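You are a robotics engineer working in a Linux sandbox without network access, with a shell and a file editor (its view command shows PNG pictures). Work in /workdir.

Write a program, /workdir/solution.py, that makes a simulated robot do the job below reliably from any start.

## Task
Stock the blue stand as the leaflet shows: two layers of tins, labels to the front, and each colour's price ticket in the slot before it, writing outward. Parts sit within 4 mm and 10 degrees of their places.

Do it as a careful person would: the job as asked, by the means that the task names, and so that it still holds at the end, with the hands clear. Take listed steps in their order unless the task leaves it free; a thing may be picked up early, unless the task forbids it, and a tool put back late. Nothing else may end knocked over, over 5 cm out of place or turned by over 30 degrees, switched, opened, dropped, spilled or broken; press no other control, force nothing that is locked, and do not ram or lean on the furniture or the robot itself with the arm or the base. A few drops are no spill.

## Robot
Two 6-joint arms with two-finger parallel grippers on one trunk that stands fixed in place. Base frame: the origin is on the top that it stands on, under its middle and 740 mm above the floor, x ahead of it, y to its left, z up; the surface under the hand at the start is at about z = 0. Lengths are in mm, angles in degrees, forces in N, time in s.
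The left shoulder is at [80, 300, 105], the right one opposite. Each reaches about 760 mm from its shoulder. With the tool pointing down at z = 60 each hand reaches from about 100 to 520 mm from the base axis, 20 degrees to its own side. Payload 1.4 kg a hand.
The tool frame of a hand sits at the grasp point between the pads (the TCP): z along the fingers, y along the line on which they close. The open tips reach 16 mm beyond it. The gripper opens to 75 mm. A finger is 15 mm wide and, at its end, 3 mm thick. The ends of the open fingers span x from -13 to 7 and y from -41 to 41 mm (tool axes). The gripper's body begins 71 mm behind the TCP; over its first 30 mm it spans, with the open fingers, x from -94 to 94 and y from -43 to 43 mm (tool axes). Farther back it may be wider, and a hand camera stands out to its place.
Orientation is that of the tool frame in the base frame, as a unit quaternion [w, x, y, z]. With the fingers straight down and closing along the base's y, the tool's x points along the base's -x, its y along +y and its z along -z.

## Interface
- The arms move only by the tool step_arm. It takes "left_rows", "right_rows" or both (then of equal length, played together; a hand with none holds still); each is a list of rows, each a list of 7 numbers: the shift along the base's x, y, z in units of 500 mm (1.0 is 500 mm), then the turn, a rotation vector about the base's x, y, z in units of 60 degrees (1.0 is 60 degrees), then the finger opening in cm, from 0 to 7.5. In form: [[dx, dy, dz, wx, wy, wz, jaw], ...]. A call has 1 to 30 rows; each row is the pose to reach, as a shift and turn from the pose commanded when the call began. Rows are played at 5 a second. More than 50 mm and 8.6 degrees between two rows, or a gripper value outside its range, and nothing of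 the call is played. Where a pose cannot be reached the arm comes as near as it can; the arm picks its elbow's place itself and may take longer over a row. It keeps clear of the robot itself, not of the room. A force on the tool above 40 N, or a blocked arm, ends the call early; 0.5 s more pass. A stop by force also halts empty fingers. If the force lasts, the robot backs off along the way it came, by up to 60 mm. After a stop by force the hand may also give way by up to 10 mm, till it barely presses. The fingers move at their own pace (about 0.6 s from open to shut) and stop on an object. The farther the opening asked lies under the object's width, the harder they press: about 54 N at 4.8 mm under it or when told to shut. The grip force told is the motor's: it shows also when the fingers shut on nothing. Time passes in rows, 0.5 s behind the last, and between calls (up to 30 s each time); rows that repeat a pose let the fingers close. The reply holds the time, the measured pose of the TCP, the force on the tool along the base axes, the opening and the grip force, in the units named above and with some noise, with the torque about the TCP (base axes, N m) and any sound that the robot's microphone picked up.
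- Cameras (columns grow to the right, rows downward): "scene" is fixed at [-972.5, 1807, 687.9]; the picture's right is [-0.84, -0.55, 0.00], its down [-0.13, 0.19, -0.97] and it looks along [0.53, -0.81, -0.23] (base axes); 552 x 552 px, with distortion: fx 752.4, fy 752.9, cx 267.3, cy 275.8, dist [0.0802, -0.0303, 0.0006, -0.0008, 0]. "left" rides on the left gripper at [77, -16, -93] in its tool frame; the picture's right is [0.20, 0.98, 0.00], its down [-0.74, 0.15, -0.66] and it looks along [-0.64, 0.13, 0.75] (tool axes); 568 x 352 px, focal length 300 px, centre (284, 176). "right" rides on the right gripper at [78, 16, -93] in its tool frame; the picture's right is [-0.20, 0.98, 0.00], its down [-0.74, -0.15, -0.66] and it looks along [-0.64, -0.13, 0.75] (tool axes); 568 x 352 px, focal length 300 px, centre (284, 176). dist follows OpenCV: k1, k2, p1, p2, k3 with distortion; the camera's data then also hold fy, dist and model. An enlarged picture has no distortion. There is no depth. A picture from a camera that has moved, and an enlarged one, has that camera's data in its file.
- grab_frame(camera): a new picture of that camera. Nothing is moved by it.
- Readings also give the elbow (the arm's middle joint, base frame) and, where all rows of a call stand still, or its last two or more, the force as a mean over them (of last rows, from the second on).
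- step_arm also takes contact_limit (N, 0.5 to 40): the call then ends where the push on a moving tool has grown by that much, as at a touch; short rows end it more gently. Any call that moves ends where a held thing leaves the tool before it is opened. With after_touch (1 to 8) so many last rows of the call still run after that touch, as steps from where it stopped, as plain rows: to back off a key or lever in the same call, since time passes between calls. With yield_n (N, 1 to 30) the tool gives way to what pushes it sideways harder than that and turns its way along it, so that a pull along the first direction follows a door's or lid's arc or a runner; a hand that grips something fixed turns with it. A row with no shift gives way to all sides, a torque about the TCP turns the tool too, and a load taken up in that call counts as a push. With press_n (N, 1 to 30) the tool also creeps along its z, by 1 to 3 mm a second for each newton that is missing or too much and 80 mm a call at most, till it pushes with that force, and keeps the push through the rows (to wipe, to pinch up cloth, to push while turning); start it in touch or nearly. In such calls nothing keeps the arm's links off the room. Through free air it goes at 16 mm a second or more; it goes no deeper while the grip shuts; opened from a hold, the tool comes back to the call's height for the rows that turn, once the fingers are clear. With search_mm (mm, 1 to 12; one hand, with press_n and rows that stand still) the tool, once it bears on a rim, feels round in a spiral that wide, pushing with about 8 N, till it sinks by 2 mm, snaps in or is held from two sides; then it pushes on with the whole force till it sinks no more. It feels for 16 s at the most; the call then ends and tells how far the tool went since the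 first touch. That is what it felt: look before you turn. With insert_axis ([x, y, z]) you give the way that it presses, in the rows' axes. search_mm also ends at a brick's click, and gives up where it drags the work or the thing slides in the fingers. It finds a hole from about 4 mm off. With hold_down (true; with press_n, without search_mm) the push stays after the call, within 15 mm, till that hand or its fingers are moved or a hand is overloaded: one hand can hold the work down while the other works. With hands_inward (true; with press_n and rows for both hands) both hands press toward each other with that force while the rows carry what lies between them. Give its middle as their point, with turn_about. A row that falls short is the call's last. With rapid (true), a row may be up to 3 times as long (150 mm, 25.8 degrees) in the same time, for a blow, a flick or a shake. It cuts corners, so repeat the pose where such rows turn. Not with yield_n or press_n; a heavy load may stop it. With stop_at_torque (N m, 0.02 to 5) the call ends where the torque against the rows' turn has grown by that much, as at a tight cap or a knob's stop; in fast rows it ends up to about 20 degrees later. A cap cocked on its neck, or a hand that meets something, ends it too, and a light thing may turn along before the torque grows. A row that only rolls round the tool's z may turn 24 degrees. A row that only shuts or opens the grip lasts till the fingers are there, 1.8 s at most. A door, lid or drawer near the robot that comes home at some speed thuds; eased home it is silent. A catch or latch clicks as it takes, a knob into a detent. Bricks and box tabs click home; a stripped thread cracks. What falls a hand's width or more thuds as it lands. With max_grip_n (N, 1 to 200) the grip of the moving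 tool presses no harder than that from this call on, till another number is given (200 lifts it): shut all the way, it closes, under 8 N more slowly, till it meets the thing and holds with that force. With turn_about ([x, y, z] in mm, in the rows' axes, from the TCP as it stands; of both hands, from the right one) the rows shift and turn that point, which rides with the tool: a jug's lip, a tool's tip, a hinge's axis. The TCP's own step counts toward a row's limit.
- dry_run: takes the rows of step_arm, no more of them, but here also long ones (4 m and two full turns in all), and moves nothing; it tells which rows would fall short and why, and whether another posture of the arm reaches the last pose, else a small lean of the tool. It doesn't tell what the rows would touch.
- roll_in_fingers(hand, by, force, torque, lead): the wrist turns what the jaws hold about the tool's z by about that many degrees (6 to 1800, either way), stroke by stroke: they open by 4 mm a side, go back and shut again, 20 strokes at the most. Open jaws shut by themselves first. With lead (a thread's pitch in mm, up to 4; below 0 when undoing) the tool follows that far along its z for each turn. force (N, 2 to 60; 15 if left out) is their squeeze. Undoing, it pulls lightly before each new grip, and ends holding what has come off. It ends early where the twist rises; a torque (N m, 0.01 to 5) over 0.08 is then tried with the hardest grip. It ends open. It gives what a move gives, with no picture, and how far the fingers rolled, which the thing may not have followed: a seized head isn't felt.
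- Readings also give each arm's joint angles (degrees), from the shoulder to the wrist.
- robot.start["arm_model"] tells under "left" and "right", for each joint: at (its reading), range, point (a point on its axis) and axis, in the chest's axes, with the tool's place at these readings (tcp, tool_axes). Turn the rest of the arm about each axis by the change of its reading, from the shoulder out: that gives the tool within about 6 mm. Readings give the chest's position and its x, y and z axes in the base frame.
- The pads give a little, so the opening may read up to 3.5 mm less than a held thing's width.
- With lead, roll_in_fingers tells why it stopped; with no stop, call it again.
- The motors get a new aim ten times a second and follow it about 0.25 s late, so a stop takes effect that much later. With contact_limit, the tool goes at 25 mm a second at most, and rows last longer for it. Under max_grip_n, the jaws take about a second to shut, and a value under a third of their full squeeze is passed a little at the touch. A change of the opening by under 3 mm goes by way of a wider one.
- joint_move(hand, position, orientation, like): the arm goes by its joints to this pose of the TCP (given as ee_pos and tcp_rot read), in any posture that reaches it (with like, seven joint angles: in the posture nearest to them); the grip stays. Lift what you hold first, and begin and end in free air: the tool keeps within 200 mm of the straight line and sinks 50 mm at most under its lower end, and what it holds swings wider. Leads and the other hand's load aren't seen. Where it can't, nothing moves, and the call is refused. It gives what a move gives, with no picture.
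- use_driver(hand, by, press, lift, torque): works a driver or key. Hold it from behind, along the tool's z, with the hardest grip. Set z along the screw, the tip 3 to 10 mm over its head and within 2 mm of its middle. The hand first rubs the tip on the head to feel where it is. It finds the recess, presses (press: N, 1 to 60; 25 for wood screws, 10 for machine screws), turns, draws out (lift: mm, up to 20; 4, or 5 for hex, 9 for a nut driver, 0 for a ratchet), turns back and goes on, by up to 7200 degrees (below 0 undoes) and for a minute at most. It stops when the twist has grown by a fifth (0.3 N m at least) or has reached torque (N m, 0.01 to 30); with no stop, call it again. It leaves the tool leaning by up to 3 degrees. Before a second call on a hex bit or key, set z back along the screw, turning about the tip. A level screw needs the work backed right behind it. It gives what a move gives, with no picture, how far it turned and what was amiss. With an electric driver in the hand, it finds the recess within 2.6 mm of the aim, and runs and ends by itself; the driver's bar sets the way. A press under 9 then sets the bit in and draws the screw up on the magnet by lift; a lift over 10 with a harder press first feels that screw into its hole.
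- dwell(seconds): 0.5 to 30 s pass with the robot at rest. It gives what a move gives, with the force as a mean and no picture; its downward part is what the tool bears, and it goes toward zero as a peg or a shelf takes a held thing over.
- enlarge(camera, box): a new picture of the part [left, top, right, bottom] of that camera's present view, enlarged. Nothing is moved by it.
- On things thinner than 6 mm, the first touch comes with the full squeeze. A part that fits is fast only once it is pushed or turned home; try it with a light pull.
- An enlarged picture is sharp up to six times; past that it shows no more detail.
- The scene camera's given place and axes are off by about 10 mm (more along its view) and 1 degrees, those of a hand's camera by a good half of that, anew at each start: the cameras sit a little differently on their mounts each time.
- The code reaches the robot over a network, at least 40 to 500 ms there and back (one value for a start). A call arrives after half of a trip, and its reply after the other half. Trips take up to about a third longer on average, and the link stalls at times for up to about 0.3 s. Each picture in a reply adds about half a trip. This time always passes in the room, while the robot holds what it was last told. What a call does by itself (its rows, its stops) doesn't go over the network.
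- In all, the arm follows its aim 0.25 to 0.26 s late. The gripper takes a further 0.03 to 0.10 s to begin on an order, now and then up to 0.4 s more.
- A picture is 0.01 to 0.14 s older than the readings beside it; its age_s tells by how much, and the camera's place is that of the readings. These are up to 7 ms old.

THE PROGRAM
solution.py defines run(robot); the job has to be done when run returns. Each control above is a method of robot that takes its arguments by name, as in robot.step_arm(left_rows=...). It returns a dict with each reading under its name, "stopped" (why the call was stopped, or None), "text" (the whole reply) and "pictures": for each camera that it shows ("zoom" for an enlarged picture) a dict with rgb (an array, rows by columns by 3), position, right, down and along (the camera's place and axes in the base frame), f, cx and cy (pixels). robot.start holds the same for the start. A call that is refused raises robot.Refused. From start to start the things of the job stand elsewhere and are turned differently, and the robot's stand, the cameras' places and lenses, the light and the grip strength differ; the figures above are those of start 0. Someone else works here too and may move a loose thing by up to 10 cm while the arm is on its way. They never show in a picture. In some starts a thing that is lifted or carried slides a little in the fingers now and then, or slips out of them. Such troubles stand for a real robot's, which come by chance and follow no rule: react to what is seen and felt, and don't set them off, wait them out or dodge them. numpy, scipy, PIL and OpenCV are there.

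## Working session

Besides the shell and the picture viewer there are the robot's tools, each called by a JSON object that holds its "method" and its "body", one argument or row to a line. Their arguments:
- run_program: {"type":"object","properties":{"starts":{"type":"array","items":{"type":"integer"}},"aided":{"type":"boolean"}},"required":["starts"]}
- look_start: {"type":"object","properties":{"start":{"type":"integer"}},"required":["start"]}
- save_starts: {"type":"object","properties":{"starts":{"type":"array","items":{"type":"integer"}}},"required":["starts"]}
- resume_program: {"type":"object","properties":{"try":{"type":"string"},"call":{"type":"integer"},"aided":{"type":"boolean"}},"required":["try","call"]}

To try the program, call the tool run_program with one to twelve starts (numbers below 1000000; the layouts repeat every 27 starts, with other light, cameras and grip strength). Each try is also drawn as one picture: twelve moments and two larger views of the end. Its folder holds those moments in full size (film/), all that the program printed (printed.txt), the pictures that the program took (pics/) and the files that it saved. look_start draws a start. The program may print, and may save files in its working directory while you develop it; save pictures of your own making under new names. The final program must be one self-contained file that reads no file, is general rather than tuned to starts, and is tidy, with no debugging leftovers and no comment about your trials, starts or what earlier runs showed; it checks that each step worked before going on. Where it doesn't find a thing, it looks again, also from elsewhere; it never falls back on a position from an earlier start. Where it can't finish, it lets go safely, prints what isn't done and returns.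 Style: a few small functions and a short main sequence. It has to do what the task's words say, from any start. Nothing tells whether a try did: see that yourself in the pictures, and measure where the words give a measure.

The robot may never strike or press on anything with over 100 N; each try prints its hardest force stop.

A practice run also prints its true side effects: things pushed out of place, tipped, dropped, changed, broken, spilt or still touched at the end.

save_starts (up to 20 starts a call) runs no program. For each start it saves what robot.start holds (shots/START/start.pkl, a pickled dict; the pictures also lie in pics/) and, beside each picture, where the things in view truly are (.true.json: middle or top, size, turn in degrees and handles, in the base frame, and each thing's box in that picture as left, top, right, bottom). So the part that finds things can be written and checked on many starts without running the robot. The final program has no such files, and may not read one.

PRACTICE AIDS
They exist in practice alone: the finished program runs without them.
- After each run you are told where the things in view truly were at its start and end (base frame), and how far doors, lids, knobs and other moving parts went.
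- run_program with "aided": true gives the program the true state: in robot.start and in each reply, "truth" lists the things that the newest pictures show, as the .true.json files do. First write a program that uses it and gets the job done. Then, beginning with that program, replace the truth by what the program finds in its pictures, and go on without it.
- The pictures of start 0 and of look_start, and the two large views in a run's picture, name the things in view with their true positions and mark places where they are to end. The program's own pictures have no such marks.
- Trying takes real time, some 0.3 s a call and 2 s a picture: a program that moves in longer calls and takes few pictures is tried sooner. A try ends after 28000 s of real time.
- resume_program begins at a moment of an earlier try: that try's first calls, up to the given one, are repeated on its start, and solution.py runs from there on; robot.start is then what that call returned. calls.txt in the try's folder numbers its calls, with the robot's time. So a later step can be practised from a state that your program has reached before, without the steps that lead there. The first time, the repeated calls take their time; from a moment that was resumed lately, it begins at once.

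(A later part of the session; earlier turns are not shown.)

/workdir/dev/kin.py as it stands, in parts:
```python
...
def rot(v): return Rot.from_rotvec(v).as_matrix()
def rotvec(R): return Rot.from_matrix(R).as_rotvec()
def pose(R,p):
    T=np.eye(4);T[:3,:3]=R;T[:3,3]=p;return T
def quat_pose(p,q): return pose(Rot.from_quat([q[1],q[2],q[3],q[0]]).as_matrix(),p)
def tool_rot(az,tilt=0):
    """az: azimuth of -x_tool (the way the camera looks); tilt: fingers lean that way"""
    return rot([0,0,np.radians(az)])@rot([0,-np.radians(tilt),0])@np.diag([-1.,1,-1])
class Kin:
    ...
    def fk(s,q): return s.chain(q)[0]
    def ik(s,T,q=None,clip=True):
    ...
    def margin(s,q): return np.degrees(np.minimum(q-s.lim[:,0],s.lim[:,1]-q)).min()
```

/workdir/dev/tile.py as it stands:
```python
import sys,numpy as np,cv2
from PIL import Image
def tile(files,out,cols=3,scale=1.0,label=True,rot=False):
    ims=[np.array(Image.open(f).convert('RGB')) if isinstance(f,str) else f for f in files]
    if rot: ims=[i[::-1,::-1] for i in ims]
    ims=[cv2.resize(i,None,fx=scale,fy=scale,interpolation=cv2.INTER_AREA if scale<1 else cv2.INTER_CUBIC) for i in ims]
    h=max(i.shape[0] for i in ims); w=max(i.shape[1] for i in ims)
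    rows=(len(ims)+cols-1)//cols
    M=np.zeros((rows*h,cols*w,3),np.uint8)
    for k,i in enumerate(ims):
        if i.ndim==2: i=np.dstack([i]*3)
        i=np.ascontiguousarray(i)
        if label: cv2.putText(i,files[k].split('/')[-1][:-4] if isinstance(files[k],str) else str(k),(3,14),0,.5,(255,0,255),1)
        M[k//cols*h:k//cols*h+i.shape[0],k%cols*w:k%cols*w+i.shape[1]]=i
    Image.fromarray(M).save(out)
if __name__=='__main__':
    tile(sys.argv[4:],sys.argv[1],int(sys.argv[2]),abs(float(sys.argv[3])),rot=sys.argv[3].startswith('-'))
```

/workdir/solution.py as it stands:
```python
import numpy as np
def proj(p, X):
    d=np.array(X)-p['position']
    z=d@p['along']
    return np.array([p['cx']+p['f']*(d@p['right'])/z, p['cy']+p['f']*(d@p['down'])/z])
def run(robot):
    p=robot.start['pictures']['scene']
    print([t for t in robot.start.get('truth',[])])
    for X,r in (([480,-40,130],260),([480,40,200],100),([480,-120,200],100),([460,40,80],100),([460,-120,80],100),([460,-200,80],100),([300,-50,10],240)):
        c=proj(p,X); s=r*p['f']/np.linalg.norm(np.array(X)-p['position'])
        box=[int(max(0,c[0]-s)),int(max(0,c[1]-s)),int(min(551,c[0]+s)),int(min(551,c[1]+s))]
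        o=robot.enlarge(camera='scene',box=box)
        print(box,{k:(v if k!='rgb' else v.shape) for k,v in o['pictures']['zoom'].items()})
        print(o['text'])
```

```bash
cd /workdir; cat >> dev/kin.py <<'E'
def cam_pose(p): 
    R=np.array([p['right'],p['down'],p['along']]).T
    return pose(Rot.from_matrix(R).as_matrix(),p['position'])
def look(k,TC,eye,at):
    eye=np.array(eye,float);z=np.array(at)-eye;z/=np.linalg.norm(z)
    x=np.cross(z,[1,0.01,0.]);x/=np.linalg.norm(x);best=(-99,None,None)
    for a in range(0,360,10):
        xx=rot(z*np.radians(a))@x
        T=pose(np.array([xx,np.cross(z,xx),z]).T,eye)@np.linalg.inv(TC)
        q,e=k.ik(T)
        if e<1 and k.margin(q)>best[0]: best=(k.margin(q),T,q)
    return best
E
cat > dev/reach2.py <<'E'
import pickle,sys;sys.path.insert(0,'dev')
from kin import *
st=pickle.load(open('shots/0/start.pkl','rb'))
np.set_printoptions(precision=2,suppress=True,linewidth=200)
for h,sg in (('left',1),('right',-1)):
  k=Kin(st,h)
  TC=np.linalg.inv(quat_pose(st[h+'_ee_pos'],st[h+'_tcp_rot']))@cam_pose(st['pictures'][h]);print(TC)
  for eye,at in (([300,300,350],[300,300,0]),([250,300,350],[300,300,0]),([200,200,350],[300,300,0]),([200,200,350],[300,0,0]),([200,100,350],[300,0,0]),([150,150,400],[300,-50,0]),([250,0,350],[280,0,0]),([150,100,250],[160,0,0]),([200,200,300],[500,0,150])):
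    m,T,q=look(k,TC,np.array(eye)*[1,sg,1],np.array(at)*[1,sg,1])
    print(eye,at,m,None if T is None else (T[:3,3],T[:3,2],np.degrees(q)))
E
python3 dev/reach2.py
```

```text
[[  0.2   -0.74  -0.64  77.27]
 [  0.98   0.15   0.13 -17.07]
 [  0.    -0.65   0.76 -93.42]
 [  0.     0.     0.     1.  ]]
[300, 300, 350] [300, 300, 0] 12.290032719049801 (array([300.3 , 298.27, 227.58]), array([ 0.5 , -0.42, -0.76]), array([-34.83, -26.16, 117.31,  75.71,  50.92,  98.69]))
[250, 300, 350] [300, 300, 0] 14.232671450366079 (array([267.9 , 298.35, 228.89]), array([ 0.67, -0.32, -0.67]), array([-44.73, -42.42, 128.17,  73.77,  45.47, 101.04]))
[200, 200, 350] [300, 300, 0] 14.319454702372173 (array([232.42, 230.74, 236.01]), array([ 0.61, -0.31, -0.73]), array([-17.32, -52.4 , 124.83,  73.68,  61.51, 100.04]))
[200, 200, 350] [300, 0, 0] 22.65523873935597 (array([230.95, 140.46, 247.59]), array([ 0.81, -0.18, -0.56]), array([ 85.75, -34.94, 126.09,  65.34, 142.29, -90.98]))
[200, 100, 350] [300, 0, 0] 31.070757117137976 (array([230.96,  66.62, 236.34]), array([-0.01, -0.81, -0.59]), array([ 21.47, -20.04, 119.59,  54.46,  40.79,  86.93]))
[150, 150, 400] [300, -50, 0] 24.877302798762376 (array([187.48,  97.1 , 296.14]), array([ 0.03, -0.9 , -0.43]), array([ 13.95, -33.2 , 119.83,  63.12,  29.67,  84.71]))
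[250, 0, 350] [280, 0, 0] 20.74907497408213 (array([258.93,  -0.87, 227.89]), array([-0.15, -0.62, -0.77]), array([34.73,  1.8 , 94.71, 67.22, 53.53, 97.25]))
[150, 100, 250] [160, 0, 0] 35.40891604275008 (array([155.88,  53.53, 136.88]), array([ 0.68, -0.27, -0.68]), array([103.53, -13.71, 133.29,  52.05, 136.53, -82.59]))
[200, 200, 300] [500, 0, 150] 26.398035079425018 (array([293.08, 136.9 , 251.57]), array([ 0.17, -0.85, -0.49]), array([  3.81, -11.02, 104.87,  61.6 ,  32.78,  18.08]))
[[ -0.2   -0.74  -0.64  77.74]
 [  0.98  -0.15  -0.13  15.45]
 [  0.    -0.66   0.75 -93.77]
 [  0.     0.     0.     1.  ]]
[300, 300, 350] [300, 300, 0] 12.029390361939459 (array([ 301.86, -299.53,  227.23]), array([ 0.5 ,  0.43, -0.75]), array([-35.1 , -24.98, 116.75,  75.97,  50.55,  97.02]))
[250, 300, 350] [300, 300, 0] 14.045801899936475 (array([ 269.25, -299.86,  228.74]), array([ 0.67,  0.33, -0.67]), array([-45.13, -41.1 , 127.75,  73.95,  45.  ,  99.09]))
[200, 200, 350] [300, 300, 0] 14.050168301189947 (array([ 234.2 , -231.64,  236.4 ]), array([ 0.6 ,  0.32, -0.73]), array([-18.25, -51.14, 124.3 ,  73.95,  60.67,  97.97]))
[200, 200, 350] [300, 0, 0] 23.517105678746937 (array([ 231.07, -142.04,  246.31]), array([ 0.81,  0.19, -0.56]), array([ 85.7 , -36.07, 127.24,  64.48, 142.47, -92.49]))
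[200, 100, 350] [300, 0, 0] 32.60664325061778 (array([232.7 , -65.66, 236.74]), array([-0.02,  0.81, -0.59]), array([ 21.49, -18.81, 118.46,  55.23,  40.59,  85.39]))
[150, 150, 400] [300, -50, 0] 24.22016709731985 (array([189.22, -96.27, 296.8 ]), array([ 0.02,  0.9 , -0.43]), array([ 14.07, -31.98, 118.85,  63.78,  29.55,  83.12]))
[250, 0, 350] [280, 0, 0] 19.960851141065476 (array([260.67,   1.91, 227.7 ]), array([-0.16,  0.61, -0.77]), array([34.59,  2.97, 93.47, 68.04, 53.18, 95.78]))
[150, 100, 250] [160, 0, 0] 34.232616589878134 (array([156.28, -55.23, 135.84]), array([ 0.68,  0.28, -0.68]), array([103.65, -14.61, 134.48,  51.19, 136.83, -83.77]))
[200, 200, 300] [500, 0, 150] 25.82629365984025 (array([ 293.32, -135.5 ,  253.02]), array([ 0.17,  0.85, -0.5 ]), array([  4.39, -10.74, 103.89,  62.17,  33.42,  17.63]))
```

```bash
cd /workdir; cat > dev/arm0.py <<'E'
np.set_printoptions(precision=2,suppress=True,linewidth=200)
import time
class Arm:
    def __init__(s,robot,hand):
        s.r=robot;s.h=hand;s.k=Kin(robot.start,hand);s.take(robot.start);s.jaw=7.5
        s.TC=np.linalg.inv(s.T)@cam_pose(robot.start['pictures'][hand])
    def take(s,o):
        s.o=o;s.T=quat_pose(o[s.h+'_ee_pos'],o[s.h+'_tcp_rot']);s.q=np.radians(np.array(o[s.h+'_joint angles'])[[0,1,3,4,5,6]])
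    def play(s,Ts,**kw):
        for i in range(0,len(Ts),30):
            T0=s.T if i==0 else Ts[i-1]
            rows=[[*((T[:3,3]-T0[:3,3])/500),*(np.degrees(rotvec(T[:3,:3]@T0[:3,:3].T))/60),s.jaw] for T in Ts[i:i+30]]
            o=s.r.step_arm(**{s.h+'_rows':[[float(x) for x in r] for r in rows]},**kw);s.take(o)
            if o['stopped']: print('STOP',o['stopped']);break
        return o
    def line(s,T,step=30,astep=6,**kw):
        d=T[:3,3]-s.T[:3,3];w=rotvec(T[:3,:3]@s.T[:3,:3].T)
        n=int(max(np.linalg.norm(d)/step,np.degrees(np.linalg.norm(w))/astep))+1
        return s.play([pose(rot(w*f)@s.T[:3,:3],s.T[:3,3]+d*f) for f in np.arange(1,n+1)/n],**kw)
    def jmove(s,T):
        q,e=s.k.ik(T);n=int(np.degrees(np.abs(q-s.q).max())/4)+2
        while True:
            Ts=[s.k.fk(s.q+(q-s.q)*f) for f in np.arange(0,n+1)/n]
            if max(np.linalg.norm(a[:3,3]-b[:3,3])/40+0*1 for a,b in zip(Ts,Ts[1:]))<1 and max(np.linalg.norm(rotvec(a[:3,:3]@b[:3,:3].T)) for a,b in zip(Ts,Ts[1:]))<.13:break
            n+=2
        return s.play(Ts[1:])
    def err(s,T): return np.r_[s.T[:3,3]-T[:3,3],np.degrees(rotvec(s.T[:3,:3]@T[:3,:3].T))]
    def see(s,eye,at):
        m,T,q=look(s.k,s.TC,eye,at)
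        if T is None: print('no look',eye,at);return
        s.jmove(T);print(s.h,eye,at,'err',s.err(T),np.degrees(s.q),s.o[s.h+'_ft_force'],list(s.o.get('pictures',{})))
        return T
E
cat > dev/e1.py <<'E'
def proj(p, X):
    d=np.array(X)-p['position']
    z=d@p['along']
    return np.array([p['cx']+p['f']*(d@p['right'])/z, p['cy']+p['f']*(d@p['down'])/z])
def zoom(robot,X,r):
    p=robot.start['pictures']['scene']
    c=proj(p,X); s=r*p['f']/np.linalg.norm(np.array(X)-p['position'])
    box=[int(max(0,c[0]-s)),int(max(0,c[1]-s)),int(min(551,c[0]+s)),int(min(551,c[1]+s))]
    return robot.enlarge(camera='scene',box=box)
def run(robot):
    L=Arm(robot,'left');R=Arm(robot,'right')
    for A in (L,R):
        T=pose(tool_rot(0,25),A.T[:3,3]+[-30,0,70]);o=A.line(T);print(o['text']);print(o.keys());print(A.err(T))
        zoom(robot,A.T[:3,3]+[0,0,70],150)
    for A,sg in ((L,1),(R,-1)):
        for eye,at in (([300,300,350],[300,300,0]),([220,200,350],[330,330,0]),([200,100,350],[300,0,0]),([150,150,400],[300,-50,0]),([250,0,350],[280,0,0]),([200,0,300],[500,-50*sg,150]),([220,200,350],[330,330,0])):
            A.see(np.array(eye)*[1,sg,1],np.array(at)*[1,sg,1]);t=time.time()
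            o=robot.grab_frame(camera=A.h);print(o['text'],list(o),time.time()-t)
        zoom(robot,A.T[:3,3]+[0,0,70],150)
E
cat dev/kin.py dev/arm0.py dev/e1.py > solution.py
```

```text
(no output)
```

{"method": "run_program", "body": {
  "starts": [4]
}}

```text
start 4: the program ran to its end; ended at 70 s after 34 calls; force stops 0; side effects: none; picture: runs/005_start4/film.png
truly, at the start (base frame, mm): sardine tin middle [323.0, -421.0, 48.0], turned -126.0 degrees; sardine tin middle [249.0, 390.0, 48.0], turned -65.0 degrees; sardine tin middle [470.0, -507.0, 48.0], turned -112.0 degrees; sardine tin middle [395.0, 309.0, 48.0], turned -29.0 degrees; price ticket middle [161.0, -147.0, 29.0], turned -99.0 degrees; chili sardine tin middle [399.0, -380.0, 48.0], turned -113.0 degrees; chili sardine tin middle [325.0, -338.0, 48.0], turned -118.0 degrees; chili sardine tin middle [397.0, -464.0, 48.0], turned -21.0 degrees; chili sardine tin middle [249.0, 225.0, 48.0], turned -43.0 degrees; price ticket middle [191.0, 50.0, 29.0], turned -99.0 degrees; corned beef tin middle [398.0, 225.0, 48.0], turned -149.0 degrees; corned beef tin middle [322.0, -503.0, 48.0], turned -111.0 degrees; corned beef tin middle [322.0, 266.0, 48.0], turned -97.0 degrees; corned beef tin middle [397.0, 391.0, 48.0], turned -84.0 degrees; price ticket middle [146.0, -245.0, 29.0], turned -99.0 degrees; meat loaf tin middle [473.0, -339.0, 48.0], turned -57.0 degrees
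truly, at the end (base frame, mm): sardine tin middle [323.0, -421.0, 48.0], turned -126.0 degrees; sardine tin middle [249.0, 390.0, 48.0], turned -65.0 degrees; sardine tin middle [470.0, -507.0, 48.0], turned -112.0 degrees; sardine tin middle [395.0, 309.0, 48.0], turned -29.0 degrees; price ticket middle [161.0, -147.0, 29.0], turned -99.0 degrees; chili sardine tin middle [399.0, -380.0, 48.0], turned -113.0 degrees; chili sardine tin middle [325.0, -338.0, 48.0], turned -118.0 degrees; chili sardine tin middle [397.0, -464.0, 48.0], turned -21.0 degrees; chili sardine tin middle [249.0, 225.0, 48.0], turned -43.0 degrees; price ticket middle [191.0, 50.0, 29.0], turned -99.0 degrees; corned beef tin middle [398.0, 225.0, 48.0], turned -149.0 degrees; corned beef tin middle [322.0, -503.0, 48.0], turned -111.0 degrees; corned beef tin middle [322.0, 266.0, 48.0], turned -97.0 degrees; corned beef tin middle [397.0, 391.0, 48.0], turned -84.0 degrees; price ticket middle [146.0, -245.0, 29.0], turned -99.0 degrees; meat loaf tin middle [473.0, -339.0, 48.0], turned -57.0 degrees
101.3] [-0.9, 3.0, -1.6] []
taken ['stopped', 'text', 'taken', 'pictures'] 1.289163589477539
left [200 100 350] [300   0   0] err [-0.32  0.98 -2.75  0.5  -0.22  0.2 ] [ 21.5 -20.4 120.1  54.2  41.3  87.1] [-3.0, 0.6, -4.0] []
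taken ['stopped', 'text', 'taken', 'pictures'] 1.555403232574463
left [150 150 400] [300 -50   0] err [ 1.09 -1.63  0.75  0.03 -0.53 -0.51] [ 14.5 -32.9 119.5  62.2  29.7  85.2] [-0.8, -2.7, -1.8] []
taken ['stopped', 'text', 'taken', 'pictures'] 1.2488696575164795
left [250   0 350] [280   0   0] err [-0.99  0.55  0.69 -0.34  0.13  0.41] [34.7  1.2 95.4 66.5 53.1 97.9] [-4.7, 3.4, -4.9] []
taken ['stopped', 'text', 'taken', 'pictures'] 1.555680751800537
left [200   0 300] [500 -50 150] err [ 1.2   0.25 -0.98  0.4   0.48  0.12] [ 41.8  -8.4 104.1  33.6  78.6  67.3] [5.0, -2.6, 3.7] []
taken ['stopped', 'text', 'taken', 'pictures'] 1.1648056507110596
left [220 200 350] [330 330   0] err [ 0.56 -1.12  3.06  0.84 -0.84 -0.36] [-12.5 -48.2 122.4  68.3  67.7 100.9] [0.9, -1.9, 1.2] []
taken ['stopped', 'text', 'taken', 'pictures'] 1.8529903888702393
right [ 300 -300  350] [ 300 -300    0] err [-0.15  0.2   1.29 -0.28 -0.13  0.18] [-34.9 -25.1 116.4  76.1  50.6  97. ] [0.7, -3.2, 2.9] []
taken ['stopped', 'text', 'taken', 'pictures'] 1.5437769889831543
right [ 220 -200  350] [ 330 -330    0] err [-0.08 -0.15 -0.49  0.67  0.42 -0.22] [-15.1 -46.7 122.2  69.6  65.1  98.7] [0.3, -1.2, 1.5] []
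taken ['stopped', 'text', 'taken', 'pictures'] 1.196638584136963
right [ 200 -100  350] [300   0   0] err [ 0.35 -0.2  -1.87 -0.27 -0.28 -0.52] [ 21.6 -19.5 119.2  54.4  41.1  86.2] [-4.2, -1.1, -3.7] []
taken ['stopped', 'text', 'taken', 'pictures'] 1.6107773780822754
right [ 150 -150  400] [300  50   0] err [-0.05  1.56 -0.53  0.12 -0.45  0.33] [ 14.6 -31.9 119.   62.9  29.6  83.4] [1.3, 0.7, 3.3] []
taken ['stopped', 'text', 'taken', 'pictures'] 1.213249683380127
right [250   0 350] [280   0   0] err [ 0.03 -3.84  0.75  0.41 -0.13 -0.32] [34.   2.3 94.2 68.  52.7 95.5] [-4.3, -0.8, -1.4] []
taken ['stopped', 'text', 'taken', 'pictures'] 1.6087725162506104
right [200   0 300] [500 -50 150] err [ 0.35  2.46  0.07 -0.34  0.67 -0.18] [ 45.1 -14.6 106.5  39.2  95.9  78.6] [5.0, 3.0, 4.9] []
taken ['stopped', 'text', 'taken', 'pictures'] 1.1220593452453613
right [ 220 -200  350] [ 330 -330    0] err [ 1.32  0.05  1.31 -0.74 -0.14  0.09] [-13.7 -46.7 121.8  69.   66.7  98.9] [0.2, 3.3, 1.4] []
taken ['stopped', 'text', 'taken', 'pictures'] 1.496502161026001
```

```bash
cd /workdir; d=$(ls -d runs/*|tail -1); echo $d; cat $d/printed.txt | head -120; ls $d/pics; cat $d/calls.txt
```

```text
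runs/005_start4
t: 1.6
left_ee_pos: [369.1, 297.2, 180.9]
left_tcp_rot: [0.214, -0.001, 0.977, 0.0]
left_ft_force: [3.4, -1.3, 3.5]
left_wrist_torque: [0.06, 0.13, 0.01]
left_finger_gap: 75.0
left_gripper_force: 0.1
left_joint angles: [0.6, -4.1, 0.0, 96.6, 62.8, 90.3, 0.6]
left_elbow: [61.4, 300.3, 366.6]
right_ee_pos: [398.9, -296.2, 118.5]
right_tcp_rot: [-0.014, -0.001, 1.0, 0.003]
right_ft_force: [0.2, -0.1, 0.0]
right_wrist_torque: [-0.01, -0.04, 0.05]
right_finger_gap: 75.1
right_gripper_force: 0.1
right_joint angles: [0.4, 26.5, 0.0, 73.5, 81.6, 89.7, 0.4]
right_elbow: [198.8, -297.2, 342.1]
left joints allow a turn about the tool's z of: [120.0, -120.0]
chest position: [0.0, -0.2, 105.0]
chest axes: [[1.0, 0.0, 0.0], [0.0, 1.0, 0.0], [0.0, 0.0, 1.0]]
dict_keys(['stopped', 'text', 't', 'left_ee_pos', 'left_tcp_rot', 'left_ft_force', 'left_wrist_torque', 'left_finger_gap', 'left_gripper_force', 'left_joint angles', 'left_elbow', 'right_ee_pos', 'right_tcp_rot', 'right_ft_force', 'right_wrist_torque', 'right_finger_gap', 'right_gripper_force', 'right_joint angles', 'right_elbow', "left joints allow a turn about the tool's z of", 'chest position', 'chest axes', 'pictures'])
[-0.8   1.   -0.6  -0.02  0.29  0.11]
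t: 3.4
left_ee_pos: [369.0, 296.7, 180.8]
left_tcp_rot: [0.214, 0.001, 0.977, 0.001]
left_ft_force: [0.6, -0.5, 0.9]
left_wrist_torque: [0.0, 0.02, 0.01]
left_finger_gap: 75.0
left_gripper_force: 0.1
left_joint angles: [0.7, -4.1, 0.0, 96.6, 62.8, 90.3, 0.6]
left_elbow: [61.4, 300.3, 366.6]
right_ee_pos: [369.1, -296.9, 188.9]
right_tcp_rot: [0.216, 0.0, 0.976, 0.0]
right_ft_force: [3.6, -0.7, 3.2]
right_wrist_torque: [0.02, 0.08, 0.02]
right_finger_gap: 75.1
right_gripper_force: 0.1
right_joint angles: [0.6, -3.8, 0.0, 94.5, 64.4, 90.2, 0.6]
right_elbow: [61.4, -299.7, 366.1]
right joints allow a turn about the tool's z of: [120.0, -120.0]
chest position: [0.0, -0.2, 105.0]
chest axes: [[1.0, 0.0, 0.0], [0.0, 1.0, 0.0], [0.0, 0.0, 1.0]]
dict_keys(['stopped', 'text', 't', 'left_ee_pos', 'left_tcp_rot', 'left_ft_force', 'left_wrist_torque', 'left_finger_gap', 'left_gripper_force', 'left_joint angles', 'left_elbow', 'right_ee_pos', 'right_tcp_rot', 'right_ft_force', 'right_wrist_torque', 'right_finger_gap', 'right_gripper_force', 'right_joint angles', 'right_elbow', "right joints allow a turn about the tool's z of", 'chest position', 'chest axes', 'pictures'])
[ 0.3  -0.5   0.3   0.    0.04  0.  ]
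left [300 300 350] [300 300   0] err [ 1.54  0.2   1.51  0.62  0.1  -0.51] [-34.1 -25.7 116.4  75.6  51.5  99. ] [0.2, -0.7, 0.2] []
taken ['stopped', 'text', 'taken', 'pictures'] 1.6212122440338135
left [220 200 350] [330 330   0] err [-1.04 -0.82  0.36 -1.05 -0.14  0.53] [-14.2 -48.6 123.3  68.8  65.8 101.3] [-0.9, 3.0, -1.6] []
taken ['stopped', 'text', 'taken', 'pictures'] 1.289163589477539
left [200 100 350] [300   0   0] err [-0.32  0.98 -2.75  0.5  -0.22  0.2 ] [ 21.5 -20.4 120.1  54.2  41.3  87.1] [-3.0, 0.6, -4.0] []
taken ['stopped', 'text', 'taken', 'pictures'] 1.555403232574463
left [150 150 400] [300 -50   0] err [ 1.09 -1.63  0.75  0.03 -0.53 -0.51] [ 14.5 -32.9 119.5  62.2  29.7  85.2] [-0.8, -2.7, -1.8] []
taken ['stopped', 'text', 'taken', 'pictures'] 1.2488696575164795
left [250   0 350] [280   0   0] err [-0.99  0.55  0.69 -0.34  0.13  0.41] [34.7  1.2 95.4 66.5 53.1 97.9] [-4.7, 3.4, -4.9] []
taken ['stopped', 'text', 'taken', 'pictures'] 1.555680751800537
left [200   0 300] [500 -50 150] err [ 1.2   0.25 -0.98  0.4   0.48  0.12] [ 41.8  -8.4 104.1  33.6  78.6  67.3] [5.0, -2.6, 3.7] []
taken ['stopped', 'text', 'taken', 'pictures'] 1.1648056507110596
left [220 200 350] [330 330   0] err [ 0.56 -1.12  3.06  0.84 -0.84 -0.36] [-12.5 -48.2 122.4  68.3  67.7 100.9] [0.9, -1.9, 1.2] []
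taken ['stopped', 'text', 'taken', 'pictures'] 1.8529903888702393
right [ 300 -300  350] [ 300 -300    0] err [-0.15  0.2   1.29 -0.28 -0.13  0.18] [-34.9 -25.1 116.4  76.1  50.6  97. ] [0.7, -3.2, 2.9] []
taken ['stopped', 'text', 'taken', 'pictures'] 1.5437769889831543
right [ 220 -200  350] [ 330 -330    0] err [-0.08 -0.15 -0.49  0.67  0.42 -0.22] [-15.1 -46.7 122.2  69.6  65.1  98.7] [0.3, -1.2, 1.5] []
taken ['stopped', 'text', 'taken', 'pictures'] 1.196638584136963
right [ 200 -100  350] [300   0   0] err [ 0.35 -0.2  -1.87 -0.27 -0.28 -0.52] [ 21.6 -19.5 119.2  54.4  41.1  86.2] [-4.2, -1.1, -3.7] []
taken ['stopped', 'text', 'taken', 'pictures'] 1.6107773780822754
right [ 150 -150  400] [300  50   0] err [-0.05  1.56 -0.53  0.12 -0.45  0.33] [ 14.6 -31.9 119.   62.9  29.6  83.4] [1.3, 0.7, 3.3] []
taken ['stopped', 'text', 'taken', 'pictures'] 1.213249683380127
right [250   0 350] [280   0   0] err [ 0.03 -3.84  0.75  0.41 -0.13 -0.32] [34.   2.3 94.2 68.  52.7 95.5] [-4.3, -0.8, -1.4] []
taken ['stopped', 'text', 'taken', 'pictures'] 1.6087725162506104
right [200   0 300] [500 -50 150] err [ 0.35  2.46  0.07 -0.34  0.67 -0.18] [ 45.1 -14.6 106.5  39.2  95.9  78.6] [5.0, 3.0, 4.9] []
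taken ['stopped', 'text', 'taken', 'pictures'] 1.1220593452453613
right [ 220 -200  350] [ 330 -330    0] err [ 1.32  0.05  1.31 -0.74 -0.14  0.09] [-13.7 -46.7 121.8  69.   66.7  98.9] [0.2, 3.3, 1.4] []
taken ['stopped', 'text', 'taken', 'pictures'] 1.496502161026001
000_left.json
000_left.png
000_right.json
000_right.png
000_scene.json
000_scene.png
002_zoom.json
002_zoom.png
004_zoom.json
004_zoom.png
007_left.json
007_left.png
009_left.json
009_left.png
012_left.json
012_left.png
014_left.json
014_left.png
017_left.json
017_left.png
019_left.json
019_left.png
022_left.json
022_left.png
023_zoom.json
023_zoom.png
026_right.json
026_right.png
028_right.json
028_right.png
031_right.json
031_right.png
033_right.json
033_right.png
036_right.json
036_right.png
038_right.json
038_right.png
041_right.json
041_right.png
042_zoom.json
042_zoom.png
1 1.6 s step_arm
2 1.7 s enlarge
3 3.4 s step_arm
4 3.5 s enlarge
5 11.1 s step_arm
6 11.2 s grab_frame
7 14.9 s step_arm
8 15.0 s grab_frame
9 19.6 s step_arm
10 19.7 s grab_frame
11 23.1 s step_arm
12 23.1 s grab_frame
13 27.7 s step_arm
14 27.8 s grab_frame
15 32.1 s step_arm
16 32.2 s grab_frame
17 37.1 s step_arm
18 37.2 s grab_frame
19 37.4 s enlarge
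20 45.1 s step_arm
21 45.2 s grab_frame
22 48.6 s step_arm
23 48.7 s grab_frame
24 52.7 s step_arm
25 52.8 s grab_frame
26 56.0 s step_arm
27 56.1 s grab_frame
28 60.6 s step_arm
29 60.7 s grab_frame
30 64.9 s step_arm
31 65.0 s grab_frame
32 69.8 s step_arm
33 69.9 s grab_frame
34 70.0 s enlarge
```

```bash
cd /workdir; d=runs/005_start4/pics; python3 dev/tile.py dev/a.png 3 1 $d/0{07,09,12,14,17,19}_left.png $d/0{26,28,31,33,36,38}_right.png;  python3 dev/tile.py dev/b.png 2 1 $d/*zoom.png
```

```text
(no output)
```

View /workdir/dev/a.png

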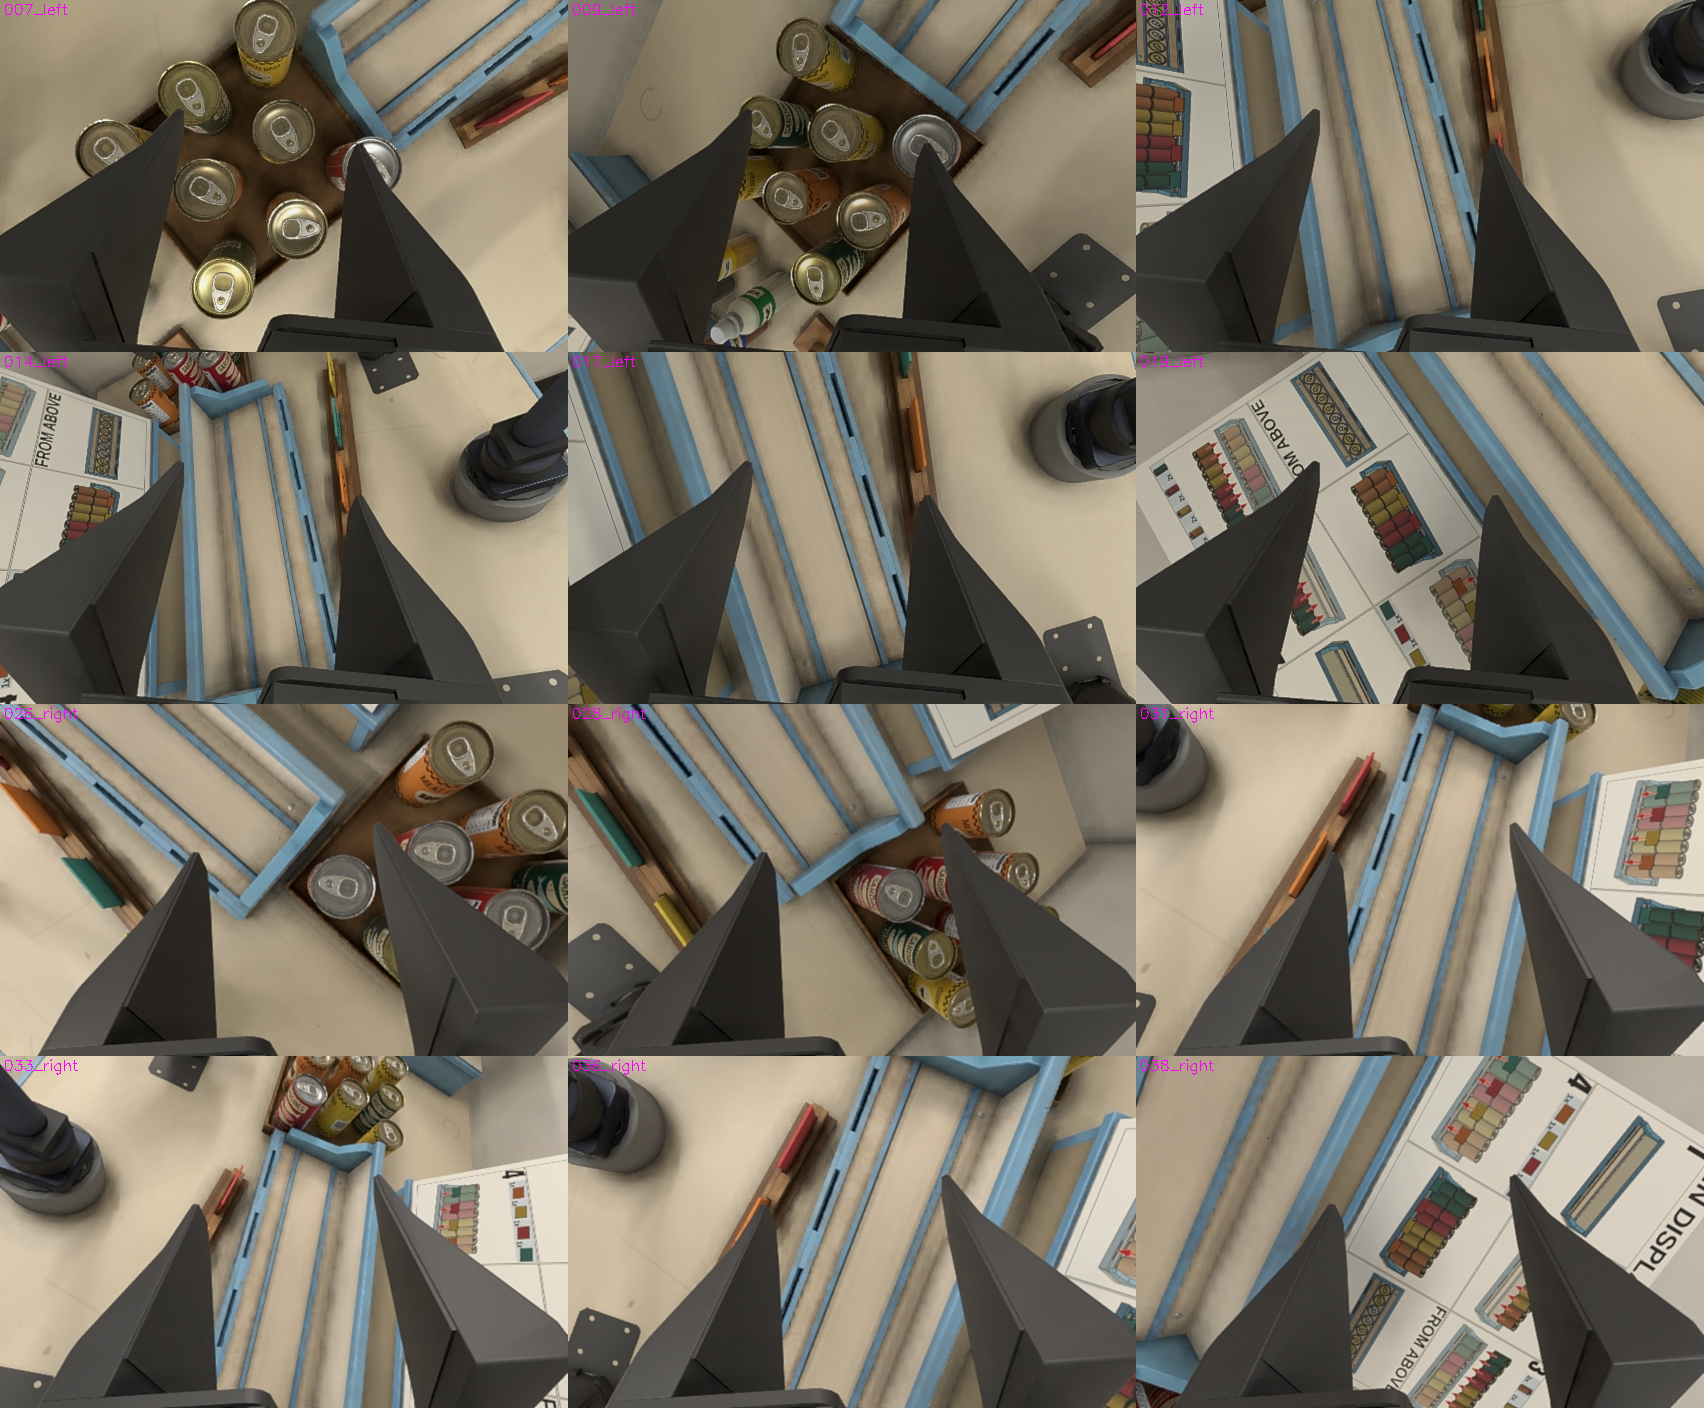

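View /workdir/dev/b.png

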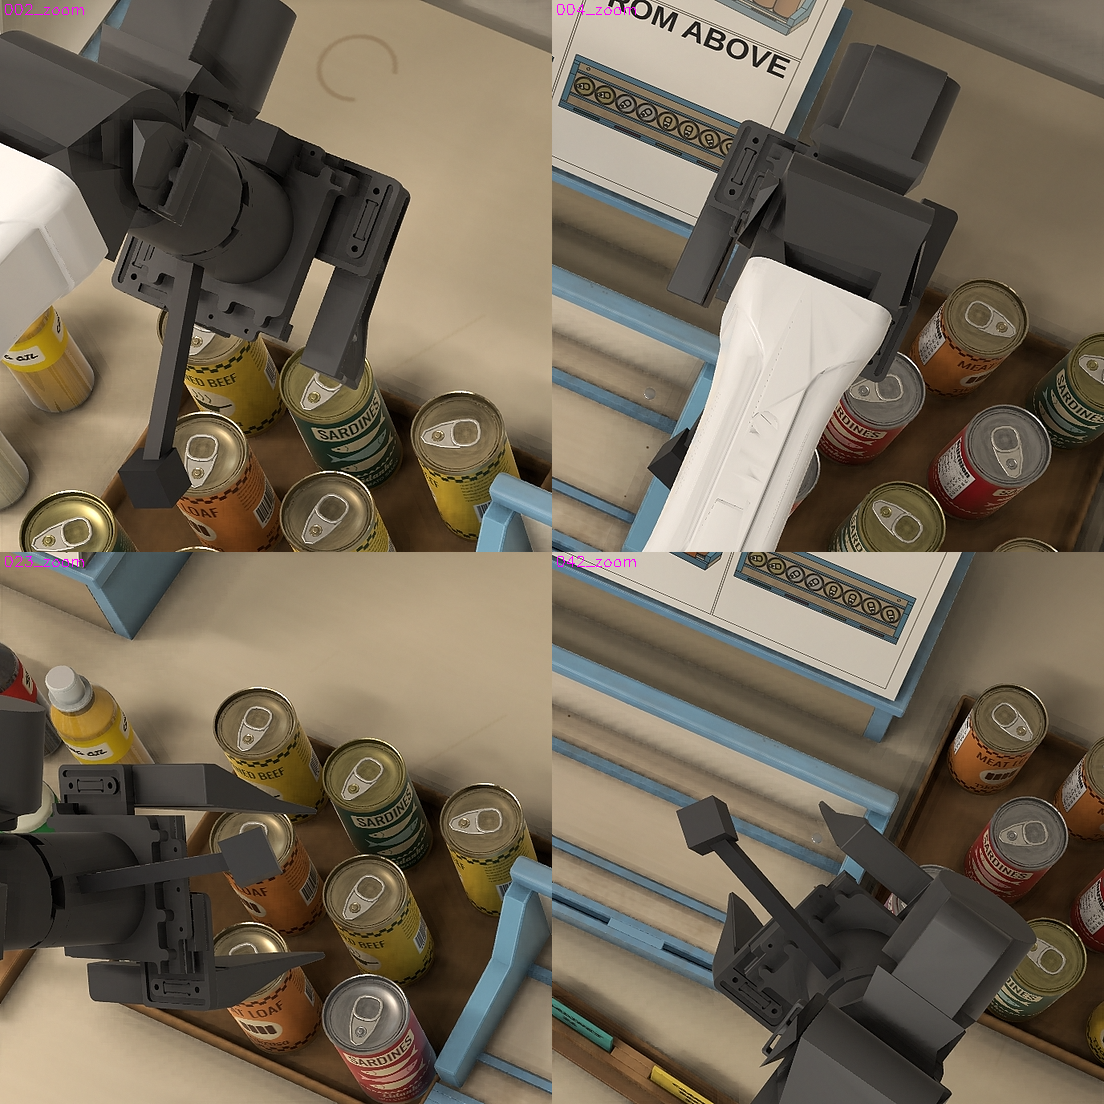

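```bash
cd /workdir; cat > dev/e2.py <<'E'
def proj(p, X):
    d=np.array(X)-p['position']
    z=d@p['along']
    return np.array([p['cx']+p['f']*(d@p['right'])/z, p['cy']+p['f']*(d@p['down'])/z])
def zoom(robot,X,r):
    p=robot.start['pictures']['scene']
    c=proj(p,X); s=r*p['f']/np.linalg.norm(np.array(X)-p['position'])
    box=[int(max(0,c[0]-s)),int(max(0,c[1]-s)),int(min(551,c[0]+s)),int(min(551,c[1]+s))]
    return robot.enlarge(camera='scene',box=box)
def run(robot):
    L=Arm(robot,'left');R=Arm(robot,'right')
    for A in (L,R):
        T=pose(tool_rot(0,25),A.T[:3,3]+[-30,0,70]);o=A.line(T)
    R.jmove(pose(tool_rot(-20,30),[250,-400,220]))
    L.jmove(pose(tool_rot(-20,30),[250,400,220]))
    for X in ([290,160,20],[290,60,20],[290,-60,20],[290,-160,20],[290,-260,20]): zoom(robot,X,90)
    for X in ([500,110,200],[500,-50,200],[500,-210,200],[450,110,90],[450,-50,90],[450,-210,90]): zoom(robot,X,100)
    for eye,at in (([170,100,200],[250,20,0]),([230,0,220],[300,-120,0]),([200,20,250],[310,150,0])):
        L.see(np.array(eye),np.array(at))
        robot.grab_frame(camera='left')
        for b in ([190,0,380,118],[190,118,380,236],[380,0,568,118],[0,0,190,118]): robot.enlarge(camera='left',box=b)
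    L.jmove(pose(tool_rot(-20,30),[250,400,220]))
E
cat dev/kin.py dev/arm0.py dev/e2.py > solution.py
```

```text
(no output)
```

{"method": "run_program", "body": {
  "starts": [4]
}}

```text
start 4: the program ran to its end; ended at 36 s after 35 calls; force stops 0; side effects: none; picture: runs/006_start4/film.png
truly, at the start (base frame, mm): sardine tin middle [323.0, -421.0, 48.0], turned -126.0 degrees; sardine tin middle [249.0, 390.0, 48.0], turned -65.0 degrees; sardine tin middle [470.0, -507.0, 48.0], turned -112.0 degrees; sardine tin middle [395.0, 309.0, 48.0], turned -29.0 degrees; price ticket middle [161.0, -147.0, 29.0], turned -99.0 degrees; chili sardine tin middle [399.0, -380.0, 48.0], turned -113.0 degrees; chili sardine tin middle [325.0, -338.0, 48.0], turned -118.0 degrees; chili sardine tin middle [397.0, -464.0, 48.0], turned -21.0 degrees; chili sardine tin middle [249.0, 225.0, 48.0], turned -43.0 degrees; price ticket middle [191.0, 50.0, 29.0], turned -99.0 degrees; corned beef tin middle [398.0, 225.0, 48.0], turned -149.0 degrees; corned beef tin middle [322.0, -503.0, 48.0], turned -111.0 degrees; corned beef tin middle [322.0, 266.0, 48.0], turned -97.0 degrees; corned beef tin middle [397.0, 391.0, 48.0], turned -84.0 degrees; price ticket middle [146.0, -245.0, 29.0], turned -99.0 degrees; meat loaf tin middle [473.0, -339.0, 48.0], turned -57.0 degrees
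truly, at the end (base frame, mm): sardine tin middle [323.0, -421.0, 48.0], turned -126.0 degrees; sardine tin middle [249.0, 390.0, 48.0], turned -65.0 degrees; sardine tin middle [470.0, -507.0, 48.0], turned -112.0 degrees; sardine tin middle [395.0, 309.0, 48.0], turned -29.0 degrees; price ticket middle [161.0, -147.0, 29.0], turned -99.0 degrees; chili sardine tin middle [399.0, -380.0, 48.0], turned -113.0 degrees; chili sardine tin middle [325.0, -338.0, 48.0], turned -118.0 degrees; chili sardine tin middle [397.0, -464.0, 48.0], turned -21.0 degrees; chili sardine tin middle [249.0, 225.0, 48.0], turned -43.0 degrees; price ticket middle [191.0, 50.0, 29.0], turned -99.0 degrees; corned beef tin middle [398.0, 225.0, 48.0], turned -149.0 degrees; corned beef tin middle [322.0, -503.0, 48.0], turned -111.0 degrees; corned beef tin middle [322.0, 266.0, 48.0], turned -97.0 degrees; corned beef tin middle [397.0, 391.0, 48.0], turned -84.0 degrees; price ticket middle [146.0, -245.0, 29.0], turned -99.0 degrees; meat loaf tin middle [473.0, -339.0, 48.0], turned -57.0 degrees
left [170 100 200] [250  20   0] err [-0.73  1.04  1.48 -0.04 -0.28  0.23] [ 29.4   1.4 125.5  45.8  46.2  44.5] [1.2, 1.6, 0.6] []
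left [230   0 220] [ 300 -120    0] err [-2.63 -0.1  -2.47  0.31 -0.1   0.22] [ 39.2  21.9 101.1  40.   40.   57.8] [-5.4, 4.7, 0.1] []
left [200  20 250] [310 150   0] err [ 1.6  -3.37  0.58 -0.48  0.25 -0.41] [ 39.4  -5.2 106.3  68.6  83.6  90.1] [3.0, -2.2, 1.9] []
```

```bash
cd /workdir; d=$(ls -d runs/*|tail -1); echo $d; ls $d/pics/*.png | xargs -n1 basename | tr '\n' ' '; f=($d/pics/*zoom.png); python3 dev/tile.py dev/a.png 3 1 ${f[@]:0:5}; python3 dev/tile.py dev/b.png 3 1 ${f[@]:5:6};  python3 dev/tile.py dev/c.png 3 1 ${f[@]:11:12} $d/pics/0[1-9]*left.png
```

```text
runs/006_start4
000_left.png 000_right.png 000_scene.png 006_zoom.png 007_zoom.png 008_zoom.png 009_zoom.png 010_zoom.png 011_zoom.png 012_zoom.png 013_zoom.png 014_zoom.png 015_zoom.png 017_zoom.png 020_left.png 021_zoom.png 022_zoom.png 023_zoom.png 024_zoom.png 026_left.png 027_zoom.png 028_zoom.png 029_zoom.png 030_zoom.png 033_left.png 034_zoom.png 035_zoom.png 036_zoom.png 037_zoom.png 
```

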